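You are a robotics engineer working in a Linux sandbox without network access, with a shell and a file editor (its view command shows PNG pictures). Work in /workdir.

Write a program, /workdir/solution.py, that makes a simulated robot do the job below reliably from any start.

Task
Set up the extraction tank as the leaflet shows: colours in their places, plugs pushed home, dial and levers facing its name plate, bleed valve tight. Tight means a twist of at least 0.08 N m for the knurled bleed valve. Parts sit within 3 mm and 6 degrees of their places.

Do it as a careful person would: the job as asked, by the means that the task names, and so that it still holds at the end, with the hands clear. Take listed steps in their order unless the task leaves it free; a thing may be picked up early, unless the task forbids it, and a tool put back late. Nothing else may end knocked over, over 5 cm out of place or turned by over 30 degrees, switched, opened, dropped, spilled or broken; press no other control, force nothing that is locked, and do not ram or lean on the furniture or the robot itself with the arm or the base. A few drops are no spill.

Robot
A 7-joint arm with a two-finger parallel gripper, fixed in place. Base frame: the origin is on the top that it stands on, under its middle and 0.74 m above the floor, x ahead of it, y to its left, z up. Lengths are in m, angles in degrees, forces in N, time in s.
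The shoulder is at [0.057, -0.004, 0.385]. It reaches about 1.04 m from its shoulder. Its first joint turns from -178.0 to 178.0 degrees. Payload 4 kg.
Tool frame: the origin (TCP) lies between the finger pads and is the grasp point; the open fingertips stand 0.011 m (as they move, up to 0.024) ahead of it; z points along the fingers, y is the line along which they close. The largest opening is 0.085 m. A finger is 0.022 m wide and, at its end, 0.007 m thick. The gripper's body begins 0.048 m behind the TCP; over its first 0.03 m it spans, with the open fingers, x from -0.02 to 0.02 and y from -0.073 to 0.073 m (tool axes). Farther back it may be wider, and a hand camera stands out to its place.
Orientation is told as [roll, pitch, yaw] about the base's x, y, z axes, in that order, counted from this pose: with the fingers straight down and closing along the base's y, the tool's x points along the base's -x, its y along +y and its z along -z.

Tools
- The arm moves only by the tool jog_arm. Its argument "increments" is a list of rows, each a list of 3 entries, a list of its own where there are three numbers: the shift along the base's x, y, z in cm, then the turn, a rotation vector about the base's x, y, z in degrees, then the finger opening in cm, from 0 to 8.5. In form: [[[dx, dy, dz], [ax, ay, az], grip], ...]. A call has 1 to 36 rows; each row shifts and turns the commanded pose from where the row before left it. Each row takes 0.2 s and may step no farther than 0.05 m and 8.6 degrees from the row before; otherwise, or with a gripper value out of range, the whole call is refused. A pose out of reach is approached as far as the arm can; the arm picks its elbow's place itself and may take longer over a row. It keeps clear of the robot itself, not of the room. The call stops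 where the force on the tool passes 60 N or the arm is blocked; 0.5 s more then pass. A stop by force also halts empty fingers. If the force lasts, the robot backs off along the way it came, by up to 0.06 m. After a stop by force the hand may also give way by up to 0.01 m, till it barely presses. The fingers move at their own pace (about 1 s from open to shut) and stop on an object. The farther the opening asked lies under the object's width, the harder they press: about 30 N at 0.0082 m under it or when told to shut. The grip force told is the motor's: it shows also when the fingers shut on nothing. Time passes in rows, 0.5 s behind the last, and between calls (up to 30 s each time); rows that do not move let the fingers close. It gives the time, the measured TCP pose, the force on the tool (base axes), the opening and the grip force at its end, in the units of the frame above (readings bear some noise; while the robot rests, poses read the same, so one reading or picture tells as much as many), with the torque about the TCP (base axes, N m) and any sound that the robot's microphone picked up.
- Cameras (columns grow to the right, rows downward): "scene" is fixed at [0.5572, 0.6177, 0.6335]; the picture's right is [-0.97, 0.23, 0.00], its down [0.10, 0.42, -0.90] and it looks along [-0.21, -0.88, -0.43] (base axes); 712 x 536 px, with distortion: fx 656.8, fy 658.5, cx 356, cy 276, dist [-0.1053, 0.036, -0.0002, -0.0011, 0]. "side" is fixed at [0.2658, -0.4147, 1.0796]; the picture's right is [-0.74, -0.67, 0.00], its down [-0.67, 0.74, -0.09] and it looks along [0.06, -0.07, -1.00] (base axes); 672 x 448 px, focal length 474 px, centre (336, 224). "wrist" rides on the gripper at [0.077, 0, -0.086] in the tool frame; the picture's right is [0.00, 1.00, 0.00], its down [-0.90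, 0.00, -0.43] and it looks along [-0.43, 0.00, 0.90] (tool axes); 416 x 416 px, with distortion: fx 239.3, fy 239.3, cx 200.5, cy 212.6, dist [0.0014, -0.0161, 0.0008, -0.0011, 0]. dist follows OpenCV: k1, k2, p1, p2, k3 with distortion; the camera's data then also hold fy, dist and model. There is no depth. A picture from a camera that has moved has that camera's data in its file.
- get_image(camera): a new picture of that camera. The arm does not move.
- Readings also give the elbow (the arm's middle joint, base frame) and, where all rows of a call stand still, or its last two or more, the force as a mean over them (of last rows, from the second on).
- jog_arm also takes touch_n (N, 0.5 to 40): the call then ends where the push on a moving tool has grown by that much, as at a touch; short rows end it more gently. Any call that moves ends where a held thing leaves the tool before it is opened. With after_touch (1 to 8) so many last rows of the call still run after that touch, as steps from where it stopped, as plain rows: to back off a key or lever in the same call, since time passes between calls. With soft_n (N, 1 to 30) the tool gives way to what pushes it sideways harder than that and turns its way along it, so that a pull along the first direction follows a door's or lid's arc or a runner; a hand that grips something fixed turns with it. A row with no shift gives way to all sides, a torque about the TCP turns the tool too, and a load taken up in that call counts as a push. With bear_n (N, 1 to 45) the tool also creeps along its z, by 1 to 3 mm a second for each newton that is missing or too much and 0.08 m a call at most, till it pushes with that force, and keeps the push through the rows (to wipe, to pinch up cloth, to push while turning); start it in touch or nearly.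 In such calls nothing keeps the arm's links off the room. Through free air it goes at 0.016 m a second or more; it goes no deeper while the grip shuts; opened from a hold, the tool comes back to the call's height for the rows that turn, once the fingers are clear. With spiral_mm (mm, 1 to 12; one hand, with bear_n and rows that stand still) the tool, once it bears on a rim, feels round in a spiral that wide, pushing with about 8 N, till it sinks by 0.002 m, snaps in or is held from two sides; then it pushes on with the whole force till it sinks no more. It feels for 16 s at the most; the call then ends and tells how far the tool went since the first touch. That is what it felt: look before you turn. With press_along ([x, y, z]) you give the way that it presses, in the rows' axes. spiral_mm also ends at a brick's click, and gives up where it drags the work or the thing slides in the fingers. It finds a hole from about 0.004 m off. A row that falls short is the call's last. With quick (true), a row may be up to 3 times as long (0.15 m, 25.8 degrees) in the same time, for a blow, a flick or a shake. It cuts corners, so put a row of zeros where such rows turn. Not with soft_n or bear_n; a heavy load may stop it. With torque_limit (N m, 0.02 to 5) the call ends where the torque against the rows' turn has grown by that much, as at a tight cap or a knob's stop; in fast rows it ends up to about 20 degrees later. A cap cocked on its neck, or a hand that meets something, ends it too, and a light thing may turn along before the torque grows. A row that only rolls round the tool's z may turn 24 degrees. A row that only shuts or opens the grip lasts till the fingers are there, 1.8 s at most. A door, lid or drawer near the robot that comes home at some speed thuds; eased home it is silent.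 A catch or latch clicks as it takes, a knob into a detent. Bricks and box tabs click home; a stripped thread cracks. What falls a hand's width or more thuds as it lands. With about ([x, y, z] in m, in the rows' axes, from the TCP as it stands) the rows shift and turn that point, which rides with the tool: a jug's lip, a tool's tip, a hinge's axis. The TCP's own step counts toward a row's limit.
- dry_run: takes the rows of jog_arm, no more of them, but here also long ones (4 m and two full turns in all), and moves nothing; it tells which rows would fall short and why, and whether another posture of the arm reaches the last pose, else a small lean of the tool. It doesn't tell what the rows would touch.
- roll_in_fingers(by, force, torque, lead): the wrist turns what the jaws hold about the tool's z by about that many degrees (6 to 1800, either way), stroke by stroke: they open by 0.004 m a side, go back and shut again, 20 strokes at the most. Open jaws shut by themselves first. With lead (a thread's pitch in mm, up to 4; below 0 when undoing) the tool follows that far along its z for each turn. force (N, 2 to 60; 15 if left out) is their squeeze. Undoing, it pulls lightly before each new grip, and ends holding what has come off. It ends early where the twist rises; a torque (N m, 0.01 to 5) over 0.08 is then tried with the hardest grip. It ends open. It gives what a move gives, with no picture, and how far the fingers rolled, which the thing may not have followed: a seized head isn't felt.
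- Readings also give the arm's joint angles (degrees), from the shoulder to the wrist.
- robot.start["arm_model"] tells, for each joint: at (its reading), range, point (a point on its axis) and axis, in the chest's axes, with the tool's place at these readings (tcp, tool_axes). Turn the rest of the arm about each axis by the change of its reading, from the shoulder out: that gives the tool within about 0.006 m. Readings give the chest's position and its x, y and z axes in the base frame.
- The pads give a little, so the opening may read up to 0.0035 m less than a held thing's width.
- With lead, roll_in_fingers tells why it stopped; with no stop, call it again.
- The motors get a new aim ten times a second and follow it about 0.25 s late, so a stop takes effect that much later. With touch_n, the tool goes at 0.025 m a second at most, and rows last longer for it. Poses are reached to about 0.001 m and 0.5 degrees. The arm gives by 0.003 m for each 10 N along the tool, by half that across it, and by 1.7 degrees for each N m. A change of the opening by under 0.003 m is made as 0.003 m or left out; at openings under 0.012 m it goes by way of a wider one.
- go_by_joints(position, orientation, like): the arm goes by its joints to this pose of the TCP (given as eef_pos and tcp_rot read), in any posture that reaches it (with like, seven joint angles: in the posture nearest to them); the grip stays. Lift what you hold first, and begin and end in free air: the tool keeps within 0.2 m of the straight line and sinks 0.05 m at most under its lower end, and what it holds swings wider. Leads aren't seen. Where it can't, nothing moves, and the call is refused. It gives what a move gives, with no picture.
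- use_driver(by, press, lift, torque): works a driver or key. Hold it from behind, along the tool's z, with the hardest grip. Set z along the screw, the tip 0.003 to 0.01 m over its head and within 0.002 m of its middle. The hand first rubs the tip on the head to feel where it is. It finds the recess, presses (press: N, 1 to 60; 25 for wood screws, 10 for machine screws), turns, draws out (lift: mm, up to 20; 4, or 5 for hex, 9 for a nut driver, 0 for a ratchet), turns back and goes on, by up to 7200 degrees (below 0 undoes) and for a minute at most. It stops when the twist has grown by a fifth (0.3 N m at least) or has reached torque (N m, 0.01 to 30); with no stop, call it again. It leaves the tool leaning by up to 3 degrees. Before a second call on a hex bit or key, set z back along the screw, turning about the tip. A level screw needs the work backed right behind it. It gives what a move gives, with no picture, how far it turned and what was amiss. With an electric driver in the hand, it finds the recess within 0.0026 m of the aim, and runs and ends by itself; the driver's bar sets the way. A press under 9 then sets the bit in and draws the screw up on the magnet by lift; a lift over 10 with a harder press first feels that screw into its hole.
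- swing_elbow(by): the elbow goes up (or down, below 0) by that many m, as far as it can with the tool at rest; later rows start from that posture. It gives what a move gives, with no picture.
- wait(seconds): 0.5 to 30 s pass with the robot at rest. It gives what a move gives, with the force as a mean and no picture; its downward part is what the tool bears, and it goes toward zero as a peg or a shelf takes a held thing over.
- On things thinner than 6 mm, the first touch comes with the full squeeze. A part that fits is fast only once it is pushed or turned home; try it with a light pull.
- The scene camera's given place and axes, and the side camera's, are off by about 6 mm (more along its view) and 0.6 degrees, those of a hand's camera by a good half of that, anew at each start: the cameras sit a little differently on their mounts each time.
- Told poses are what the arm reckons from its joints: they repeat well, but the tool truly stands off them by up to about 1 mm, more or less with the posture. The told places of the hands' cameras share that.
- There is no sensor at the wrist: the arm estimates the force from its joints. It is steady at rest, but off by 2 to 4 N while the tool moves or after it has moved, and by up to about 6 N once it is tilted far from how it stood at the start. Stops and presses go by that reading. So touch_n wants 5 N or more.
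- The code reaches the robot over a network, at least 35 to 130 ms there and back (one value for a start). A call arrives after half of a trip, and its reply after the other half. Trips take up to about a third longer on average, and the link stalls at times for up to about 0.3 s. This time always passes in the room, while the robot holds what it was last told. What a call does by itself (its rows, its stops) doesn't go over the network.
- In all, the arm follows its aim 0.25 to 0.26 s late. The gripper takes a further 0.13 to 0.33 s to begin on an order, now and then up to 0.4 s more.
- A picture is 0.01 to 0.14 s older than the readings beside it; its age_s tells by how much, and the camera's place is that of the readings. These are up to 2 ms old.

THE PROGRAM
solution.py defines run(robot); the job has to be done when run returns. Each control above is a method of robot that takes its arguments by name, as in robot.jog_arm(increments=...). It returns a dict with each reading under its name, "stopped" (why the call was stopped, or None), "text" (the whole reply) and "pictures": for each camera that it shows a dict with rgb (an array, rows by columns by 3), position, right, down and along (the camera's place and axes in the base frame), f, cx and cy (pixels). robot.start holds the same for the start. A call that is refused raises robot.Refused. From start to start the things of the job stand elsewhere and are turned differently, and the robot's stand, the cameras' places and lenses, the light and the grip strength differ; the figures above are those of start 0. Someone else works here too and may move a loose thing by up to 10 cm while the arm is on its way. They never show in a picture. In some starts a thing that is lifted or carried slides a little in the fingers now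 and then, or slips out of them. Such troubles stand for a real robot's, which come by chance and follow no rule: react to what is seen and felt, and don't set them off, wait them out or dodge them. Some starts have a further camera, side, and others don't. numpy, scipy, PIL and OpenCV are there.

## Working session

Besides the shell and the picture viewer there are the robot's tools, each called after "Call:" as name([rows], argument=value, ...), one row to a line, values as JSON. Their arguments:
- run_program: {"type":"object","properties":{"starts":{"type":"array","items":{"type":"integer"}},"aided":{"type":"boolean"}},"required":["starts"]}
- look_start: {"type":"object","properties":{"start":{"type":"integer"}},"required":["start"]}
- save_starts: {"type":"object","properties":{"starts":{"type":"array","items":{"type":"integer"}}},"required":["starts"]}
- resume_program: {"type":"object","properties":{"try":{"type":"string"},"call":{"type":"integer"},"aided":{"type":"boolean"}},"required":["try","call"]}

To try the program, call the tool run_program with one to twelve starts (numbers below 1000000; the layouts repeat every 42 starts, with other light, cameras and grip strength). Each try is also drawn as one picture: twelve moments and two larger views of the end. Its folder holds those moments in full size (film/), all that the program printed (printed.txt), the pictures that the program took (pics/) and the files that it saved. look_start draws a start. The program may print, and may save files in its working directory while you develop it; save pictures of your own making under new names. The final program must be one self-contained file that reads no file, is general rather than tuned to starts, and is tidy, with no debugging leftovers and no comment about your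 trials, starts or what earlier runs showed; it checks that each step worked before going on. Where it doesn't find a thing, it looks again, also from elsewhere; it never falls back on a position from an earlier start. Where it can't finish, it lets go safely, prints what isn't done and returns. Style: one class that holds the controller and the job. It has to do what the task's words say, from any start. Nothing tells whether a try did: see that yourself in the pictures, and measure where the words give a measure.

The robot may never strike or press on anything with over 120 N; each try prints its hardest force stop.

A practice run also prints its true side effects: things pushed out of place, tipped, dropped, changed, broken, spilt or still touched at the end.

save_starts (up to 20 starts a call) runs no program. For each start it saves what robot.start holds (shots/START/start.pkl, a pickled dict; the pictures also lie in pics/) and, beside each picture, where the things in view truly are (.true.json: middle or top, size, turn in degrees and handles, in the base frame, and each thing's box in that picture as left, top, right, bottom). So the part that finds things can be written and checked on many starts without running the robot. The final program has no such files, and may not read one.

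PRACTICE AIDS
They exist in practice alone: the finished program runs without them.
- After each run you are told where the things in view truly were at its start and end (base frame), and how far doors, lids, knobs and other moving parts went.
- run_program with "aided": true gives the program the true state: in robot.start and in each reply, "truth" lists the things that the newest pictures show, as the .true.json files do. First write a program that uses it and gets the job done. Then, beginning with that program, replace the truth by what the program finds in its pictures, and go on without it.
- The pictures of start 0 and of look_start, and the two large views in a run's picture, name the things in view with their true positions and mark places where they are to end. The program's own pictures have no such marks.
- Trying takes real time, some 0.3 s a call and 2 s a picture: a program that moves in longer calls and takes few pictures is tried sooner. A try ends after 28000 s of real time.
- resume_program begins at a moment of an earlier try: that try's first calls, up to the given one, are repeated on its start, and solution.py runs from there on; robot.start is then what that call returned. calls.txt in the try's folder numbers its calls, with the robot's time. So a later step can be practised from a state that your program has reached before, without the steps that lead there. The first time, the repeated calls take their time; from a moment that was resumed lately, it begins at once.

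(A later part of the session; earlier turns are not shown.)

```bash
cd /workdir; cat src/b_cam.py src/b_fit.py src/b_search.py
```

```text
# ---------------------------------------------------------------- pictures

def lens_of(picture):
    return SimpleNamespace(
        f=np.array([picture["f"], picture.get("fy", picture["f"])], float),
        centre=np.array([picture["cx"], picture["cy"]], float) - 0.5,
        dist=np.array(picture.get("dist", np.zeros(5)), float),
        size=np.array(picture["rgb"].shape[1::-1]))


def told_camera(picture):
    R = axes(picture["along"], picture["right"])
    return frame(R, picture["position"])


def to_pixels(lens, local):
    """Pixels of points given in the camera's frame; points out of its cone land far outside."""
    z = np.maximum(local[..., 2], 1e-4)
    x, y = local[..., 0] / z, local[..., 1] / z
    r2 = np.minimum(x * x + y * y, 2.0)
    k1, k2, p1, p2, k3 = lens.dist
    gain = 1 + r2 * (k1 + r2 * (k2 + r2 * k3))
    xy, near = x * y, r2 < 2.0
    u = x * gain + near * (2 * p1 * xy + p2 * (r2 + 2 * x * x))
    v = y * gain + near * (p1 * (r2 + 2 * y * y) + 2 * p2 * xy)
    return np.stack([u, v], -1) * lens.f + lens.centre


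def project(view, points):
    return to_pixels(view.lens, (points - view.T[:3, 3]) @ view.T[:3, :3])


def rays(view, pixels):
    K = np.diag([*view.lens.f, 1.0])
    K[:2, 2] = view.lens.centre
    flat = cv2.undistortPoints(np.asarray(pixels, float).reshape(-1, 1, 2), K, view.lens.dist)[:, 0]
    return unit(np.c_[flat, np.ones(len(flat))]) @ view.T[:3, :3].T


def sample(image, pixels):
    """Bilinear values of an image at pixels (..., 2); zero outside."""
    flat = np.clip(pixels, -9, 9999).reshape(-1, 2).astype(np.float32)
    grid = np.concatenate([flat, np.zeros((-len(flat) % 1024, 2), np.float32)]).reshape(-1, 1024, 2)
    if not len(flat):
        return np.zeros(pixels.shape[:-1] + image.shape[2:], image.dtype)
    values = cv2.remap(image, grid, None, cv2.INTER_LINEAR)
    return values.reshape((-1,) + image.shape[2:])[:len(flat)].reshape(pixels.shape[:-1] + image.shape[2:])


# ---------------------------------------------------------------- fitting shapes to pictures

def hand_mask(lens, mount, width):
    """Pixels that the hand leaves free."""
    free = np.ones(lens.size[::-1], np.uint8)
    for block in hand_blocks(width)[:14]:
        local = carry(inverse(mount), block)
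        local[:, 2] = np.maximum(local[:, 2], 0.02)
        corners = np.clip(local[:, :2] / local[:, 2:] * lens.f + lens.centre, -3000, 3000)
        cv2.fillConvexPoly(free, cv2.convexHull(corners.round().astype(np.int32)), 0)
    free[0] = free[int(0.83 * len(free)):] = free[:, [0, -1]] = 0
    return cv2.erode(free, np.ones((7, 7), np.uint8))


def visible(view, thing, others, points):
    """Which points (in the thing's frame) the view shows."""
    eye, world = view.T[:3, 3], carry(thing.T, points)
    local = (world - eye) @ view.T[:3, :3]
    seen = (local[:, 2] > 0.03) & (sample(view.free, to_pixels(view.lens, local)) > 0) & (world[:, 2] > -3 * MM)
    sight = unit(spot(thing.T, thing.body.middle) - eye)
    for other in [thing, *others]:
        off = np.cross(spot(other.T, other.body.middle) - eye, sight)
        if seen.any() and off @ off < (other.body.size + 1.3 * thing.body.size) ** 2:
            back = inverse(other.T)
            seen[seen] = ~blocked(other.body, carry(back, world[seen]), spot(back, eye))
    return seen


def nearest_edges(view, world, tangents, reach):
    """Searches across projected edges for the picture's own: offsets, normals and strengths."""
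    uv = project(view, world)
    t = project(view, world + tangents * MM) - uv
    foreshortened = np.linalg.norm(t, axis=1) / (view.lens.f[0] * MM / np.linalg.norm(world - view.T[:3, 3], axis=1))
    t = unit(t)
    n = t[:, ::-1] * [-1, 1]
    s = np.arange(-reach - 1.5, reach + 1.6, 0.5)
    line = uv[:, None] + s[:, None] * n[:, None]
    profile = sum(sample(view.image, line + k * t[:, None]) for k in (-0.8, 0, 0.8)) / 3
    step = profile[:, 3:] - profile[:, :-3]
    grey = step.mean(2)
    slope = np.sqrt(grey ** 2 + 4 * np.mean((step - grey[..., None]) ** 2, 2))
    slope /= profile.mean((1, 2))[:, None] + 25
    s = (np.arange(slope.shape[1]) * 0.5 - reach - 0.75)[1:-1]
    left, mid, right = slope[:, :-2], slope[:, 1:-1], slope[:, 2:]
    merit = np.minimum(mid, 0.35) ** 0.7 * np.exp(-(s / reach) ** 2) * ((mid >= left) & (mid > right))
    merit *= sample(view.free, line[:, 3:3 + len(s)]) > 0
    i, k = np.arange(len(uv)), merit.argmax(1)
    curve = np.minimum(left[i, k] - 2 * mid[i, k] + right[i, k], -1e-6)
    offset = s[k] + np.clip(0.25 * (left[i, k] - right[i, k]) / curve, -0.25, 0.25)
    strength = np.clip((mid[i, k] - 0.025) / 0.1, 0, 1) * (merit[i, k] > 0)
    return offset, n, strength, np.clip(foreshortened, 0, 1)


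def edge_rows(view, thing, others, reach):
    """Edge offsets of a thing in one view, and how they change with its pose and the camera's."""
    points, tangents = outline(thing.body, spot(inverse(thing.T), view.T[:3, 3]))
    seen = visible(view, thing, others, points)
    world = carry(thing.T, points[seen])
    offset, n, strength, share = nearest_edges(view, world, tangents[seen] @ thing.T[:3, :3].T, reach)
    local = (world - view.T[:3, 3]) @ view.T[:3, :3]
    m = np.c_[n, -np.sum(n * local[:, :2], 1) / local[:, 2]] * view.lens.f[0] / local[:, 2:]
    outer = m @ view.T[:3, :3].T
    return SimpleNamespace(offset=offset, strength=strength, share=share, seen=seen, normal=outer,
                           by_pose=np.c_[outer, np.cross(world - thing.T[:3, 3], outer)],
                           by_camera=-np.c_[m, np.cross(local, m)])


def trust(rows, reach):
    return rows.strength * rows.share / (1 + (rows.offset / (0.25 * reach + 0.15)) ** 2)


def nudged(T, step):
    return frame(Rotation.from_rotvec(step[3:]).as_matrix() @ T[:3, :3], T[:3, 3] + step[:3])


def fit(thing, views, others, slack, reaches=(5, 4, 3, 2, 2, 1.5), basis=np.eye(3), anchor=None):
    """Moves a thing onto its edges in the views.

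    slack gives how far it may stray from the anchor: three shifts (mm) and three turns (degrees)
    along the columns of basis.
    """
    anchor = thing.T if anchor is None else anchor
    B = np.kron(np.eye(2), basis)
    prior = B @ np.diag(1 / (np.array(slack) * ([MM] * 3 + [np.pi / 180] * 3)) ** 2) @ B.T
    for reach in reaches:
        rows = [edge_rows(view, thing, others, reach) for view in views]
        J, r = np.concatenate([q.by_pose for q in rows]), np.concatenate([q.offset for q in rows])
        w = np.concatenate([trust(q, reach) for q in rows]) / (0.4 * reach) ** 2
        strayed = np.r_[thing.T[:3, 3] - anchor[:3, 3], np.radians(rotvec(thing.T[:3, :3] @ anchor[:3, :3].T))]
        thing.T = nudged(thing.T, np.linalg.solve(J.T @ (J * w[:, None]) + prior, J.T @ (w * r) - prior @ strayed))


def support(thing, views, others):
    """The share of a thing's visible edges that the pictures confirm."""
    rows = [edge_rows(view, thing, others, 2) for view in views]
    found = sum(np.sum(q.share * q.strength * np.exp(-(q.offset / 0.9) ** 2)) for q in rows)
    return found / (sum(q.share.sum() for q in rows) + 10)



# ---------------------------------------------------------------- finding things by their colours

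def ramp(value, soft):
    return np.clip(0.5 + value / (2 * soft), 0, 1)


def tints(image):
    logs = np.log(image.astype(np.float32) + 4)
    return logs[..., [0, 2]] - logs[..., 1:2]


def colour_cast(views):
    """The camera's tint, taken from the green table top."""
    found = np.concatenate([tints(v.image)[(v.free > 0) & (np.abs(v.image.max(2) - 138) < 108)] for v in views])
    green = -found.sum(1)
    low, high = np.percentile(green, [60, 90])
    return np.median(found[(green > low) & (green < high)], 0) + np.float32([0.2, 0.12])


def colour_maps(view, cast):
    """For each colour's name, how much each pixel looks like it (0 to 1)."""
    u, v = np.moveaxis(tints(view.image) - cast, -1, 0)
    hue, depth = np.degrees(np.arctan2(v, u)), np.hypot(u, v)
    maps = {name: ramp(half - np.abs(wrap(hue - at)), 4) * ramp(depth - least, 0.3 * least)
            for name, (at, half, least) in HUES.items()}
    maps["table"] = ramp(-u - v - 0.17, 0.05) * ramp(0.5 - depth, 0.05) * ramp(-v + 0.01, 0.03)
    maps["grey"] = ramp(0.17 - np.abs(u + v), 0.05) * ramp(0.36 - depth, 0.06)
    maps["tinted"] = ramp(depth - 0.17, 0.05)
    bright = view.image.mean(2)
    around = cv2.medianBlur(np.where(view.free > 0, bright, np.median(bright)).astype(np.uint8), 71)
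    light = np.log((bright + 8) / (around + 8.0))
    maps["white"] = maps["grey"] * ramp(light + 0.12, 0.3) * ramp(0.3 - (v - u), 0.15)
    maps["black"] = ramp(-light - 0.3, 0.25) * ramp(0.4 - depth, 0.1) * ramp(0.3 - np.abs(u + v), 0.1)
    return {name: m.astype(np.float32) for name, m in maps.items()}


def table_top(views):
    """The outline of the green top, as rows of inward normal and offset."""
    steps = np.arange(-1.2, 1.2, 0.005)
    places = np.stack(np.meshgrid(steps, steps, [0.0]), -1)[:, :, 0]
    green = sum(sample(v.maps["table"] * v.free, project(v, places)) for v in views)
    green = green > 0.6 * sum(sample(v.free, project(v, places)) for v in views) + 0.05
    green = cv2.morphologyEx(green.astype(np.uint8), cv2.MORPH_OPEN, np.ones((5, 5), np.uint8))
    _, labels, stats, _ = cv2.connectedComponentsWithStats(cv2.dilate(green, np.ones((9, 9), np.uint8)))
    green = (green > 0) & (labels == 1 + stats[1:, cv2.CC_STAT_AREA].argmax())
    return -ConvexHull(places[green][:, :2]).equations


def inset(top, points):
    """How far points lie inside the table's outline."""
    return np.min(points[..., :2] @ top[:, :2].T + top[:, 2], -1)


def pinhole(view, local):
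    return local[..., :2] / np.maximum(local[..., 2:], 0.02) * np.float32(view.lens.f) + np.float32(view.lens.centre)


def likeness(body, poses, views):
    """How well the body's colours agree with the views at each of many poses (0 to 1)."""
    paint, scores, areas = body.paint, [], []
    for name in np.unique(paint.colours):
        points, normals = (a[paint.colours == name].astype(np.float32) for a in (paint.points, paint.normals))
        areas.append(np.linalg.norm(normals, axis=1).sum())
        agreed, seen = 0, 0.1 * areas[-1]
        for view in views:
            T = (inverse(view.T) @ poses).astype(np.float32)
            local = carry(T, points)
            pixels = pinhole(view, local)
            facing = np.einsum("nij,nij->ni", normals @ np.swapaxes(T[:, :3, :3], 1, 2), local)
            weight = np.maximum(-facing / np.maximum(local[..., 2], 0.02), 0) * sample(view.free, pixels)
            agreed += np.sum(weight * sample(view.maps[name], pixels), 1)
            seen += weight.sum(1)
        scores.append(agreed / seen)
    return np.exp(np.average(np.log(np.array(scores) + 0.15), 0, np.array(areas) ** 0.25)) - 0.15


def spread_out(places, scores, apart, most):
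    """Indices of the best places that keep apart from each other."""
    chosen, open_ = [], np.ones(len(scores), bool)
    while open_.any() and len(chosen) < most:
        chosen.append(np.where(open_, scores, -np.inf).argmax())
        open_ &= np.linalg.norm(places - places[chosen[-1]], axis=1) > apart
    return np.array(chosen, int)


def sightings(body, views, others, centre, radius, top):
    """Points round a centre at which the views agree on the body's telling colour."""
    name, _, spacing = body.mark
    steps = np.arange(-radius, radius, 0.6 * spacing * MM)
    places = np.stack(np.meshgrid(centre[0] + steps, centre[1] + steps, np.array(body.heights) * MM), -1).reshape(-1, 3)
    places = places[(np.linalg.norm(places[:, :2] - centre[:2], axis=1) < radius) & (inset(top, places) > -0.7 * body.size)]
    places = places.astype(np.float32)
    votes, seen = 0, 0.4
    for view in views:
        blur = 0.4 * spacing * MM * view.lens.f[0] / np.linalg.norm(view.T[:3, 3] - centre)
        pixels = pinhole(view, carry(inverse(view.T).astype(np.float32), places))
        votes += sample(cv2.GaussianBlur(view.maps[name] * view.free, (0, 0), blur), pixels)
        seen += sample(view.free, pixels)
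    votes = votes / seen
    places, votes = places[votes > 0.04].astype(float), votes[votes > 0.04]
    for other in others:
        votes *= distance_to(other.body, carry(inverse(other.T), places)) > 0
    strong = votes > 0.25 * votes.max(initial=0)
    return places[strong][spread_out(places[strong], votes[strong], spacing * MM, 14000 // len(body.rests))]


def landmarks(body, poses):
    """Points by which two poses of a body are told apart, as one row for each pose."""
    offsets = np.array([-EZ, EZ] if body.round else [-EZ, EZ, EY]) * body.size * 0.7
    return carry(poses, body.middle + offsets).reshape(len(poses), -1)


def climb(body, poses, views, shift, twist, chance, steps=8):
    """Improves the likeness of each pose by ever smaller random changes."""
    for scale in np.geomspace(1, 0.15, steps):
        jitter = chance.normal(size=(len(poses), 20, 6)) * scale * np.r_[shift, twist]
        jitter[:, 0] = 0
        R = from_rotvec(jitter[..., 3:].reshape(-1, 3)).reshape(len(poses), -1, 3, 3) @ poses[:, None, :3, :3]
        pivot = spot(poses, np.array(body.mark[1]) * MM)[:, None] + jitter[..., :3] * MM
        trials = frame(R, pivot - R @ (np.array(body.mark[1]) * MM))
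        scores = likeness(body, trials.reshape(-1, 4, 4), views).reshape(len(poses), -1)
        poses = trials[np.arange(len(poses)), scores.argmax(1)]
    return poses, scores.max(1)


def merit(thing, views, others):
    """How well edges and colours agree with a thing, less what it floats or sinks into others."""
    score = support(thing, views, others) + 0.6 * likeness(thing.body, thing.T[None], views)[0]
    if getattr(thing, "in_hand", None) is not None or thing.body.size > 0.05:
        return score
    points = carry(thing.T, thing.body.points[::3])
    rest = min([points[:, 2].min()] + [distance_to(o.body, carry(inverse(o.T), points), True).min() for o in others])
    return score - 0.04 * np.clip(abs(rest) / MM - 2, 0, 8)


def hop(thing, views, others, slack, chance, tries):
    """Fits a thing again from poses near the best so far, so as not to rest on a wrong edge."""
    best, most = thing.T, merit(thing, views, others)
    for _ in range(tries):
        step = chance.normal(size=6) * slack * np.r_[[0.5 * MM] * 3, [0.3 * np.pi / 180] * 3]
        thing.T = nudged(shifted(best, spot(best, thing.body.middle) - best[:3, 3]), step) @ frame(p=-thing.body.middle)
        fit(thing, views, others, slack, (4, 3, 2, 2))
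        score = merit(thing, views, others)
        if score > most:
            best, most = thing.T, score
    thing.T = best
    return most


def holes_for(body, things):
    """Poses at which the body would stand in a hole of one of the things."""
    return [thing.T @ frame(p=[x, y, floor]) for thing in things for x, y, floor, _, r in thing.body.holes
            if -0.2 * MM < r - getattr(body, "foot", 1) < 1.5 * MM]


def overlaps(thing, other):
    """Whether two small parts claim the same room."""
    core = np.concatenate([stations(a, b, 3 * MM) for a, b, _ in thing.body.rods])
    return np.mean(distance_to(other.body, carry(inverse(other.T) @ thing.T, core)) < -2 * MM) > 0.25


def without(view, things):
    """The view with the small parts among the things blanked out."""
    free = view.free.copy()
    for thing in things:
        if thing.body.size < 0.05:
            pixels = np.clip(project(view, carry(thing.T, thing.body.points)), -999, 999)
            cv2.fillConvexPoly(free, cv2.convexHull(pixels.round().astype(np.int32)), 0)
    return SimpleNamespace(**{**vars(view), "free": cv2.erode(free, np.ones((3, 3), np.uint8))})


def candidates(body, views, others, centre, radius, top, chance):
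    """Things that might be the body somewhere round a centre, each with its merit, the best first."""
    rest = [without(view, others) for view in views]
    places = sightings(body, rest, others, centre, radius, top)
    mark, slack, apart = np.array(body.mark[1]) * MM, np.array(body.slack), 2.2 * body.mark[2] * MM
    poses = frame(body.rests, places[:, None] - body.rests @ mark).reshape(-1, 4, 4)
    poses = poses[carry(poses, body.points[::10])[..., 2].min(1) > -8 * MM]
    sites = []
    if len(poses):
        scores, marks = likeness(body, poses, rest), spot(poses, mark)
        for k in spread_out(marks, scores, apart, 10):
            near = np.flatnonzero(np.linalg.norm(marks - marks[k], axis=1) <= apart)
            near = near[spread_out(landmarks(body, poses[near]), scores[near], 0.6 * body.size, 5)]
            sites.append(climb(body, poses[near], rest, 0.6 * slack[:3], 0.7 * slack[3:], chance))
    for hole in holes_for(body, others):
        poses = hole @ frame(turn(EZ, np.arange(0, 360, 360 if body.round else 15)))
        scores = likeness(body, poses, rest)
        if np.linalg.norm(hole[:2, 3] - centre[:2]) < radius and scores.max() > 0.1:
            sites.append((poses[scores > 0.85 * scores.max()], scores[scores > 0.85 * scores.max()]))
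    found, best = [], max([scores.max() for _, scores in sites], default=0)
    for poses, scores in sites:
        for T in poses[spread_out(landmarks(body, poses), scores, 0.4 * body.size, 4 if scores.max() > 0.6 * best else 1)]:
            found.append(SimpleNamespace(body=body, T=T))
            fit(found[-1], views, others, slack, (5, 3, 2, 2))
            found[-1].merit = merit(found[-1], views, others)
    found.sort(key=lambda thing: -thing.merit)
    for thing in found[:3]:
        thing.merit = hop(thing, views, others, slack, chance, 6)
    small = [other for other in others if other.body.size < 0.05 and body.size < 0.05]
    return sorted([t for t in found if not any(overlaps(t, other) for other in small)], key=lambda t: -t.merit)
```

```bash
cd /workdir; cat src/c_kin.py src/c_parts.py src/d_motion.py
```

```text
# ---------------------------------------------------------------- the arm

def measure_arm(start):
    """Shoulder position, link lengths and joint ranges from the robot's own model."""
    model = start["arm_model"]
    points, directions = np.array(model["point"]), np.array(model["axis"])
    along = lambda a, b, k: abs((np.asarray(a) - b) @ directions[k])
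    shoulder = np.array([points[0, 0], points[0, 1], points[1, 2]])
    return SimpleNamespace(
        shoulder=np.array(start["chest position"]) + shoulder @ np.array(start["chest axes"]),
        upper=along(points[3], points[1], 2), fore=along(points[5], points[3], 4),
        hand=along(model["tcp"], points[5], 6), range=np.array(model["range"]))


def forward(arm, q):
    """Elbow, wrist and tool pose for joint angles (n, 7)."""
    R = turn(EZ, q[:, 0]) @ turn(EY, q[:, 1])
    elbow = arm.shoulder + arm.upper * R[:, :, 2]
    R = R @ turn(-EZ, q[:, 2]) @ turn(EY, q[:, 3])
    wrist = elbow + arm.fore * R[:, :, 2]
    R = R @ turn(-EZ, q[:, 4]) @ turn(EY, q[:, 5]) @ turn(-EZ, q[:, 6] + 180)
    return elbow, wrist, frame(R, wrist + arm.hand * R[:, :, 2])


def stretch(arm, T):
    """Distance from shoulder to wrist at tool poses."""
    return np.linalg.norm(T[..., :3, 3] - arm.hand * T[..., :3, 2] - arm.shoulder, axis=-1)


def in_reach(arm, T):
    d = stretch(arm, T)
    return (d > 0.26) & (d < arm.upper + arm.fore - 0.008)


def pulled_in(arm, T):
    """The pose, drawn toward the shoulder if it is out of reach."""
    out = T[:3, 3] - arm.hand * T[:3, 2] - arm.shoulder
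    return shifted(T, -unit(out) * max(np.linalg.norm(out) - (arm.upper + arm.fore - 0.012), 0))


def straight_legs(arm, start, end):
    """Stops between two postures, so close that the tool keeps near the straight line between them."""
    path = forward(arm, np.linspace(start, end, 9))[2][:, :3, 3]
    bulge = np.linalg.norm(path - np.linspace(path[0], path[-1], 9), axis=1).max()
    if bulge < 0.15 and path[:, 2].min() > min(path[0, 2], path[-1, 2]) - 0.035:
        return [end]
    middle = (start + end) / 2
    return straight_legs(arm, start, middle) + straight_legs(arm, middle, end)


def postures(arm, T, swings):
    """Joint angles (2 * len(swings), 7) that reach a pose with the elbow swung so far from the top."""
    wrist = T[:3, 3] - arm.hand * T[:3, 2]
    d = np.clip(np.linalg.norm(wrist - arm.shoulder), 0.15, arm.upper + arm.fore - 1e-4)
    u = unit(wrist - arm.shoulder)
    side = unit(np.cross(EZ, u))
    a = np.radians(np.asarray(swings, float))[:, None]
    up = np.cos(a) * np.cross(u, side) + np.sin(a) * side
    foot = (arm.upper ** 2 - arm.fore ** 2 + d ** 2) / (2 * d)
    elbow = arm.shoulder + u * foot + up * np.sqrt(max(arm.upper ** 2 - foot ** 2, 0))
    hinge, upper, fore = np.cross(up, u), unit(elbow - arm.shoulder), unit(wrist - elbow)

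    def ball(R, sign):
        """The three angles of a z-y-z joint."""
        first = np.degrees(np.arctan2(sign * R[:, 1, 2], sign * R[:, 0, 2]))
        both = np.degrees(np.arctan2(R[:, 1, 0] - R[:, 0, 1], R[:, 0, 0] + R[:, 1, 1]))
        return first, sign * np.degrees(np.arccos(np.clip(R[:, 2, 2], -1, 1))), wrap(both - first)

    q1, q2, q3 = ball(axes(upper, np.cross(hinge, upper)), np.where(upper[:, :2] @ u[:2] < 0, -1, 1))
    W = np.swapaxes(axes(fore, np.cross(hinge, fore)), 1, 2) @ T[:3, :3] @ turn(EZ, 180)
    found = []
    for sign in (1, -1):
        q5, q6, q7 = ball(W, sign)
        found.append(np.stack([q1, q2, -q3, between(upper, fore), -q5, q6, -q7], 1))
    return np.concatenate(found)


@lru_cache(None)
def hand_balls(width):
    """Points on the hand's surface and balls along its neck: rows of x, y, z, radius."""
    balls = [[0, 0, z, 0.04] for z in np.arange(-0.12, -0.24, -0.02)]
    for k, block in enumerate(hand_blocks(width)):
        pitch = 0.006 if k < 4 else 0.012
        quads = block.reshape(2, 4, 3)[:, [0, 1, 3, 2]].reshape(2, 2, 2, 3)
        sizes = [np.linalg.norm(np.diff(quads, axis=a), axis=-1).max() for a in range(3)]
        weights = [np.linspace([1, 0], [0, 1], int(np.ceil(s / pitch)) + 1) for s in sizes]
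        grid = np.einsum("ai,bj,ck,ijkd->abcd", *weights, quads)
        skin = np.ones(grid.shape[:3], bool)
        skin[1:-1, 1:-1, 1:-1] = False
        balls += [[*p, 0] for p in grid[skin]]
    return np.array(balls)


def body_balls(body):
    """Balls and points that stand for a carried body: rows of x, y, z, radius."""
    points = body.points[::max(1, len(body.points) // 150)]
    return np.c_[points, np.zeros(len(points))]


def arm_balls(arm, q):
    """Balls (n, m, 4) along the links for joint angles (n, 7)."""
    elbow, wrist, tool = forward(arm, q)
    links = [(arm.shoulder + 0 * elbow, elbow, 0.058), (elbow, wrist, 0.055),
             (wrist, spot(tool, [0, 0, -0.24]), 0.052)]
    return np.stack([np.c_[a + s * (b - a), np.full(len(q), r)]
                     for a, b, r in links for s in np.linspace(0.1, 1, 7)], 1)


def clearance(balls, things, table=True):
    """Least distance between each group of balls (n, m, 4) and the things or the table."""
    points, radii = balls[..., :3], balls[..., 3]
    least = points[..., 2] - radii if table else np.ones(radii.shape)
    for thing in things:
        near = np.sum((points - spot(thing.T, thing.body.middle)) ** 2, -1) < (thing.body.size + radii + 0.03) ** 2
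        if near.any():
            d = distance_to(thing.body, carry(inverse(thing.T), points[near])) - radii[near]
            least[near] = np.minimum(least[near], d)
    return least.min(-1)


def placed(balls, T):
    """Balls (m, 4) carried by frames (n, 4, 4)."""
    return np.concatenate([carry(T, balls[:, :3]), np.broadcast_to(balls[:, 3:], (len(T), len(balls), 1))], -1)



# ---------------------------------------------------------------- the robot and the things of the job

WIDE = 0.085
CAMERA = frame(axes([-0.4301, 0, 0.9027], EY), [0.077, 0, -0.087])
STAND = shape(boxes=[(-200, 143, -118, 235, 0, 118, None)], pitch=200,
              rods=[post(60, 0, 290), post(30, 0, 1200, x=-50, y=175)])
HUES = {"red": (-8, 20, 0.33), "orange": (-55, 16, 0.42), "yellow": (-87, 15, 0.4),
        "blue": (140, 16, 0.52), "teal": (180, 14, 0.36)}


def make_view(picture, tool, mount, width):
    lens = lens_of(picture)
    return SimpleNamespace(lens=lens, tool=tool, T=tool @ mount, rgb=picture["rgb"], width=width,
                           image=cv2.GaussianBlur(picture["rgb"].astype(np.float32), (0, 0), 0.5),
                           free=hand_mask(lens, mount, width))


class TankJob:
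    """The arm's controller and the job that it does."""

    def __init__(self, robot):
        self.robot = robot
        self.arm = measure_arm(robot.start)
        self.mount = CAMERA
        self.things = {"stand": SimpleNamespace(body=STAND, T=frame())}
        self.views = []
        self.held = None
        self.opening = WIDE
        self.aim = None
        self.note(robot.start)
        self.camera_offsets = []

    # ------------------------------------------------------------ moving

    def note(self, reply):
        self.reply, self.joints, self.width = reply, np.array(reply["joint angles"]), reply["width"]
        self.tool = frame(Rotation.from_euler("xyz", reply["tcp_rot"], degrees=True).as_matrix() @ DOWN,
                          reply["eef_pos"])
        if self.aim is None or reply["stopped"] or np.any(np.greater(gap(self.aim, self.tool), (2 * MM, 1.2))):
            self.aim = self.tool
        if self.held:
            self.held.T = self.tool @ self.held.in_hand
        return reply

    def line(self, T, step=0.02, **options):
        """Moves the tool straight to a pose."""
        shift, twist = T[:3, 3] - self.aim[:3, 3], rotvec(T[:3, :3] @ self.aim[:3, :3].T)
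        n = int(np.clip(np.ceil(max(np.linalg.norm(shift) / step, np.linalg.norm(twist) / 7)), 1, 36))
        self.aim = T
        row = [list(shift / n * 100), list(twist / n), self.opening * 100]
        return self.note(self.robot.jog_arm(increments=[row] * n, **options))

    def set_opening(self, opening):
        self.opening = float(np.clip(opening, 0, WIDE))
        return self.line(self.aim)

    def obstacles(self, *skip):
        return [t for t in self.things.values() if t is not self.held and not any(t is s for s in skip)]

    def load_balls(self):
        """Balls in the tool's frame that cover the hand and what it holds."""
        balls = hand_balls(round(self.width, 3))
        if self.held:
            balls = np.r_[balls, placed(body_balls(self.held.body), self.held.in_hand[None])[0]]
        return balls

    def arm_room(self, joints):
        return clearance(arm_balls(self.arm, joints), self.obstacles())

    def good_postures(self, T, near):
        """Joint angles that reach a pose with room for the links, the easiest first."""
        swings = np.array([0, -12, 12, -25, 25, -40, 40, -55, 55])
        found = postures(self.arm, T, swings)
        spare = np.minimum(found - self.arm.range[:, 0], self.arm.range[:, 1] - found)
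        spare[:, 3] += 6
        cost = (0.6 * np.tile(np.abs(swings), 2) + 0.15 * np.abs(found - near).max(1)
                + 0.1 * np.abs(found[:, 4]) + 2 * np.maximum(22 - spare.min(1), 0)
                + 2 * np.maximum(18 - np.abs(found[:, 5]), 0))
        good = (spare.min(1) > 7) & in_reach(self.arm, T)
        if good.any():
            good[good] = self.arm_room(found[good]) > 0.025
        order = np.argsort(cost[good])
        return found[good][order], cost[good][order]

    def leg_is_clear(self, start, end):
        path = np.linspace(start, end, int(np.abs(end - start).max() / 3) + 4)
        room = self.arm_room(path)
        if room.min() < min(0.02, room[0] - MM):
            return False
        room = clearance(placed(self.load_balls(), forward(self.arm, path)[2]), self.obstacles())
        return room.min() > min(0.015, 0.8 * room[0] - MM, 0.8 * room[-1] - MM)

    def raised(self, joints, lift):
        T = shifted(forward(self.arm, joints[None])[2][0], lift * EZ)
        found = postures(self.arm, pulled_in(self.arm, T), np.arange(-60, 61, 5))
        return found[np.abs(found - joints).sum(1).argmin()]

    def route(self, end):
        """Joint angles to pass on the way to the given ones, or None."""
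        start, middle = self.joints, (self.joints + end) / 2
        ways = [[]]
        for lift in (0.04, 0.08, 0.14, 0.22, 0.32):
            a, b, m = (self.raised(q, lift) for q in (start, end, middle))
            ways += [[m], [a], [b], [a, b], [a, m, b]]
        for way in ways:
            stops = [start, *way, end]
            inside = all(np.all((q > self.arm.range[:, 0] + 2) & (q < self.arm.range[:, 1] - 2)) for q in way)
            if inside and all(self.leg_is_clear(a, b) for a, b in zip(stops, stops[1:])):
                return [q for a, b in zip(stops, stops[1:]) for q in straight_legs(self.arm, a, b)]
        return None

    def travel(self, T):
        """Takes the tool to a pose in free air; tells whether it got there."""
        for end in self.good_postures(T, self.joints)[0][:4]:
            stops = self.route(end)
            if stops is None:
                continue
            poses = [*forward(self.arm, np.array(stops))[2][:-1], T]
            try:
                for pose, joints in zip(poses, stops):
                    self.aim = pose
                    angles = Rotation.from_matrix(pose[:3, :3] @ DOWN).as_euler("xyz", degrees=True)
                    self.note(self.robot.go_by_joints(
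                        position=list(pose[:3, 3]), orientation=list(angles), like=list(joints)))
                    if self.reply["stopped"]:
                        return False
            except self.robot.Refused:
                self.aim = self.tool
                continue
            return True
        return False

    # ------------------------------------------------------------ looking

    def shoot(self):
        """Takes a picture with the hand camera."""
        picture = self.robot.get_image(camera="wrist")["pictures"]["wrist"]
        told = told_camera(picture)
        self.camera_offsets.append(told[:3, 3] - spot(self.tool, CAMERA[:3, 3]))
        tool = shifted(told, -np.median(self.camera_offsets, 0)) @ inverse(CAMERA)
        self.views.append(make_view(picture, tool, self.mount, self.width))
        return self.views[-1]

    def look_at(self, point, distance, tilts=(0, 15, 30), unlike=(), side=None):
        """Takes a picture of a point, from another side than the given views; None if it can't."""
        tilt, bearing, spin = (g.ravel() for g in np.meshgrid(tilts, np.arange(0, 360, 30), np.arange(0, 360, 30)))
        keep = (tilt > 0) | (bearing == 0)
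        tilt, bearing, spin = tilt[keep], bearing[keep], spin[keep]
        R = turn(EZ, bearing) @ turn(EY, 180 - tilt) @ turn(EZ, spin)
        sight = R[:, :, 2]
        tools = frame(R @ turn(EX, -8), point - distance * sight) @ inverse(self.mount)
        cost = 0.25 * Rotation.from_matrix(tools[:, :3, :3] @ self.tool[:3, :3].T).magnitude() * 180 / np.pi
        cost += 100 * np.linalg.norm(tools[:, :3, 3] - self.tool[:3, 3], axis=1)
        cost += 1.5 * np.maximum(between(tools[:, :3, 2], -EZ) - 35, 0)
        for view in unlike:
            cost += 3 * np.maximum(35 - between(sight, point - view.T[:3, 3]), 0)
        if side is not None:
            cost += between(-sight, side)
        tries = 0
        for k in np.argsort(cost + 1000 * ~in_reach(self.arm, tools))[:60]:
            if clearance(placed(self.load_balls(), tools[k:k + 1]), self.obstacles())[0] > 0.02 \
                    and len(self.good_postures(tools[k], self.joints)[0]):
                if self.travel(tools[k]):
                    return self.shoot()
                tries += 1
                if tries == 3:
                    break
        return None
```

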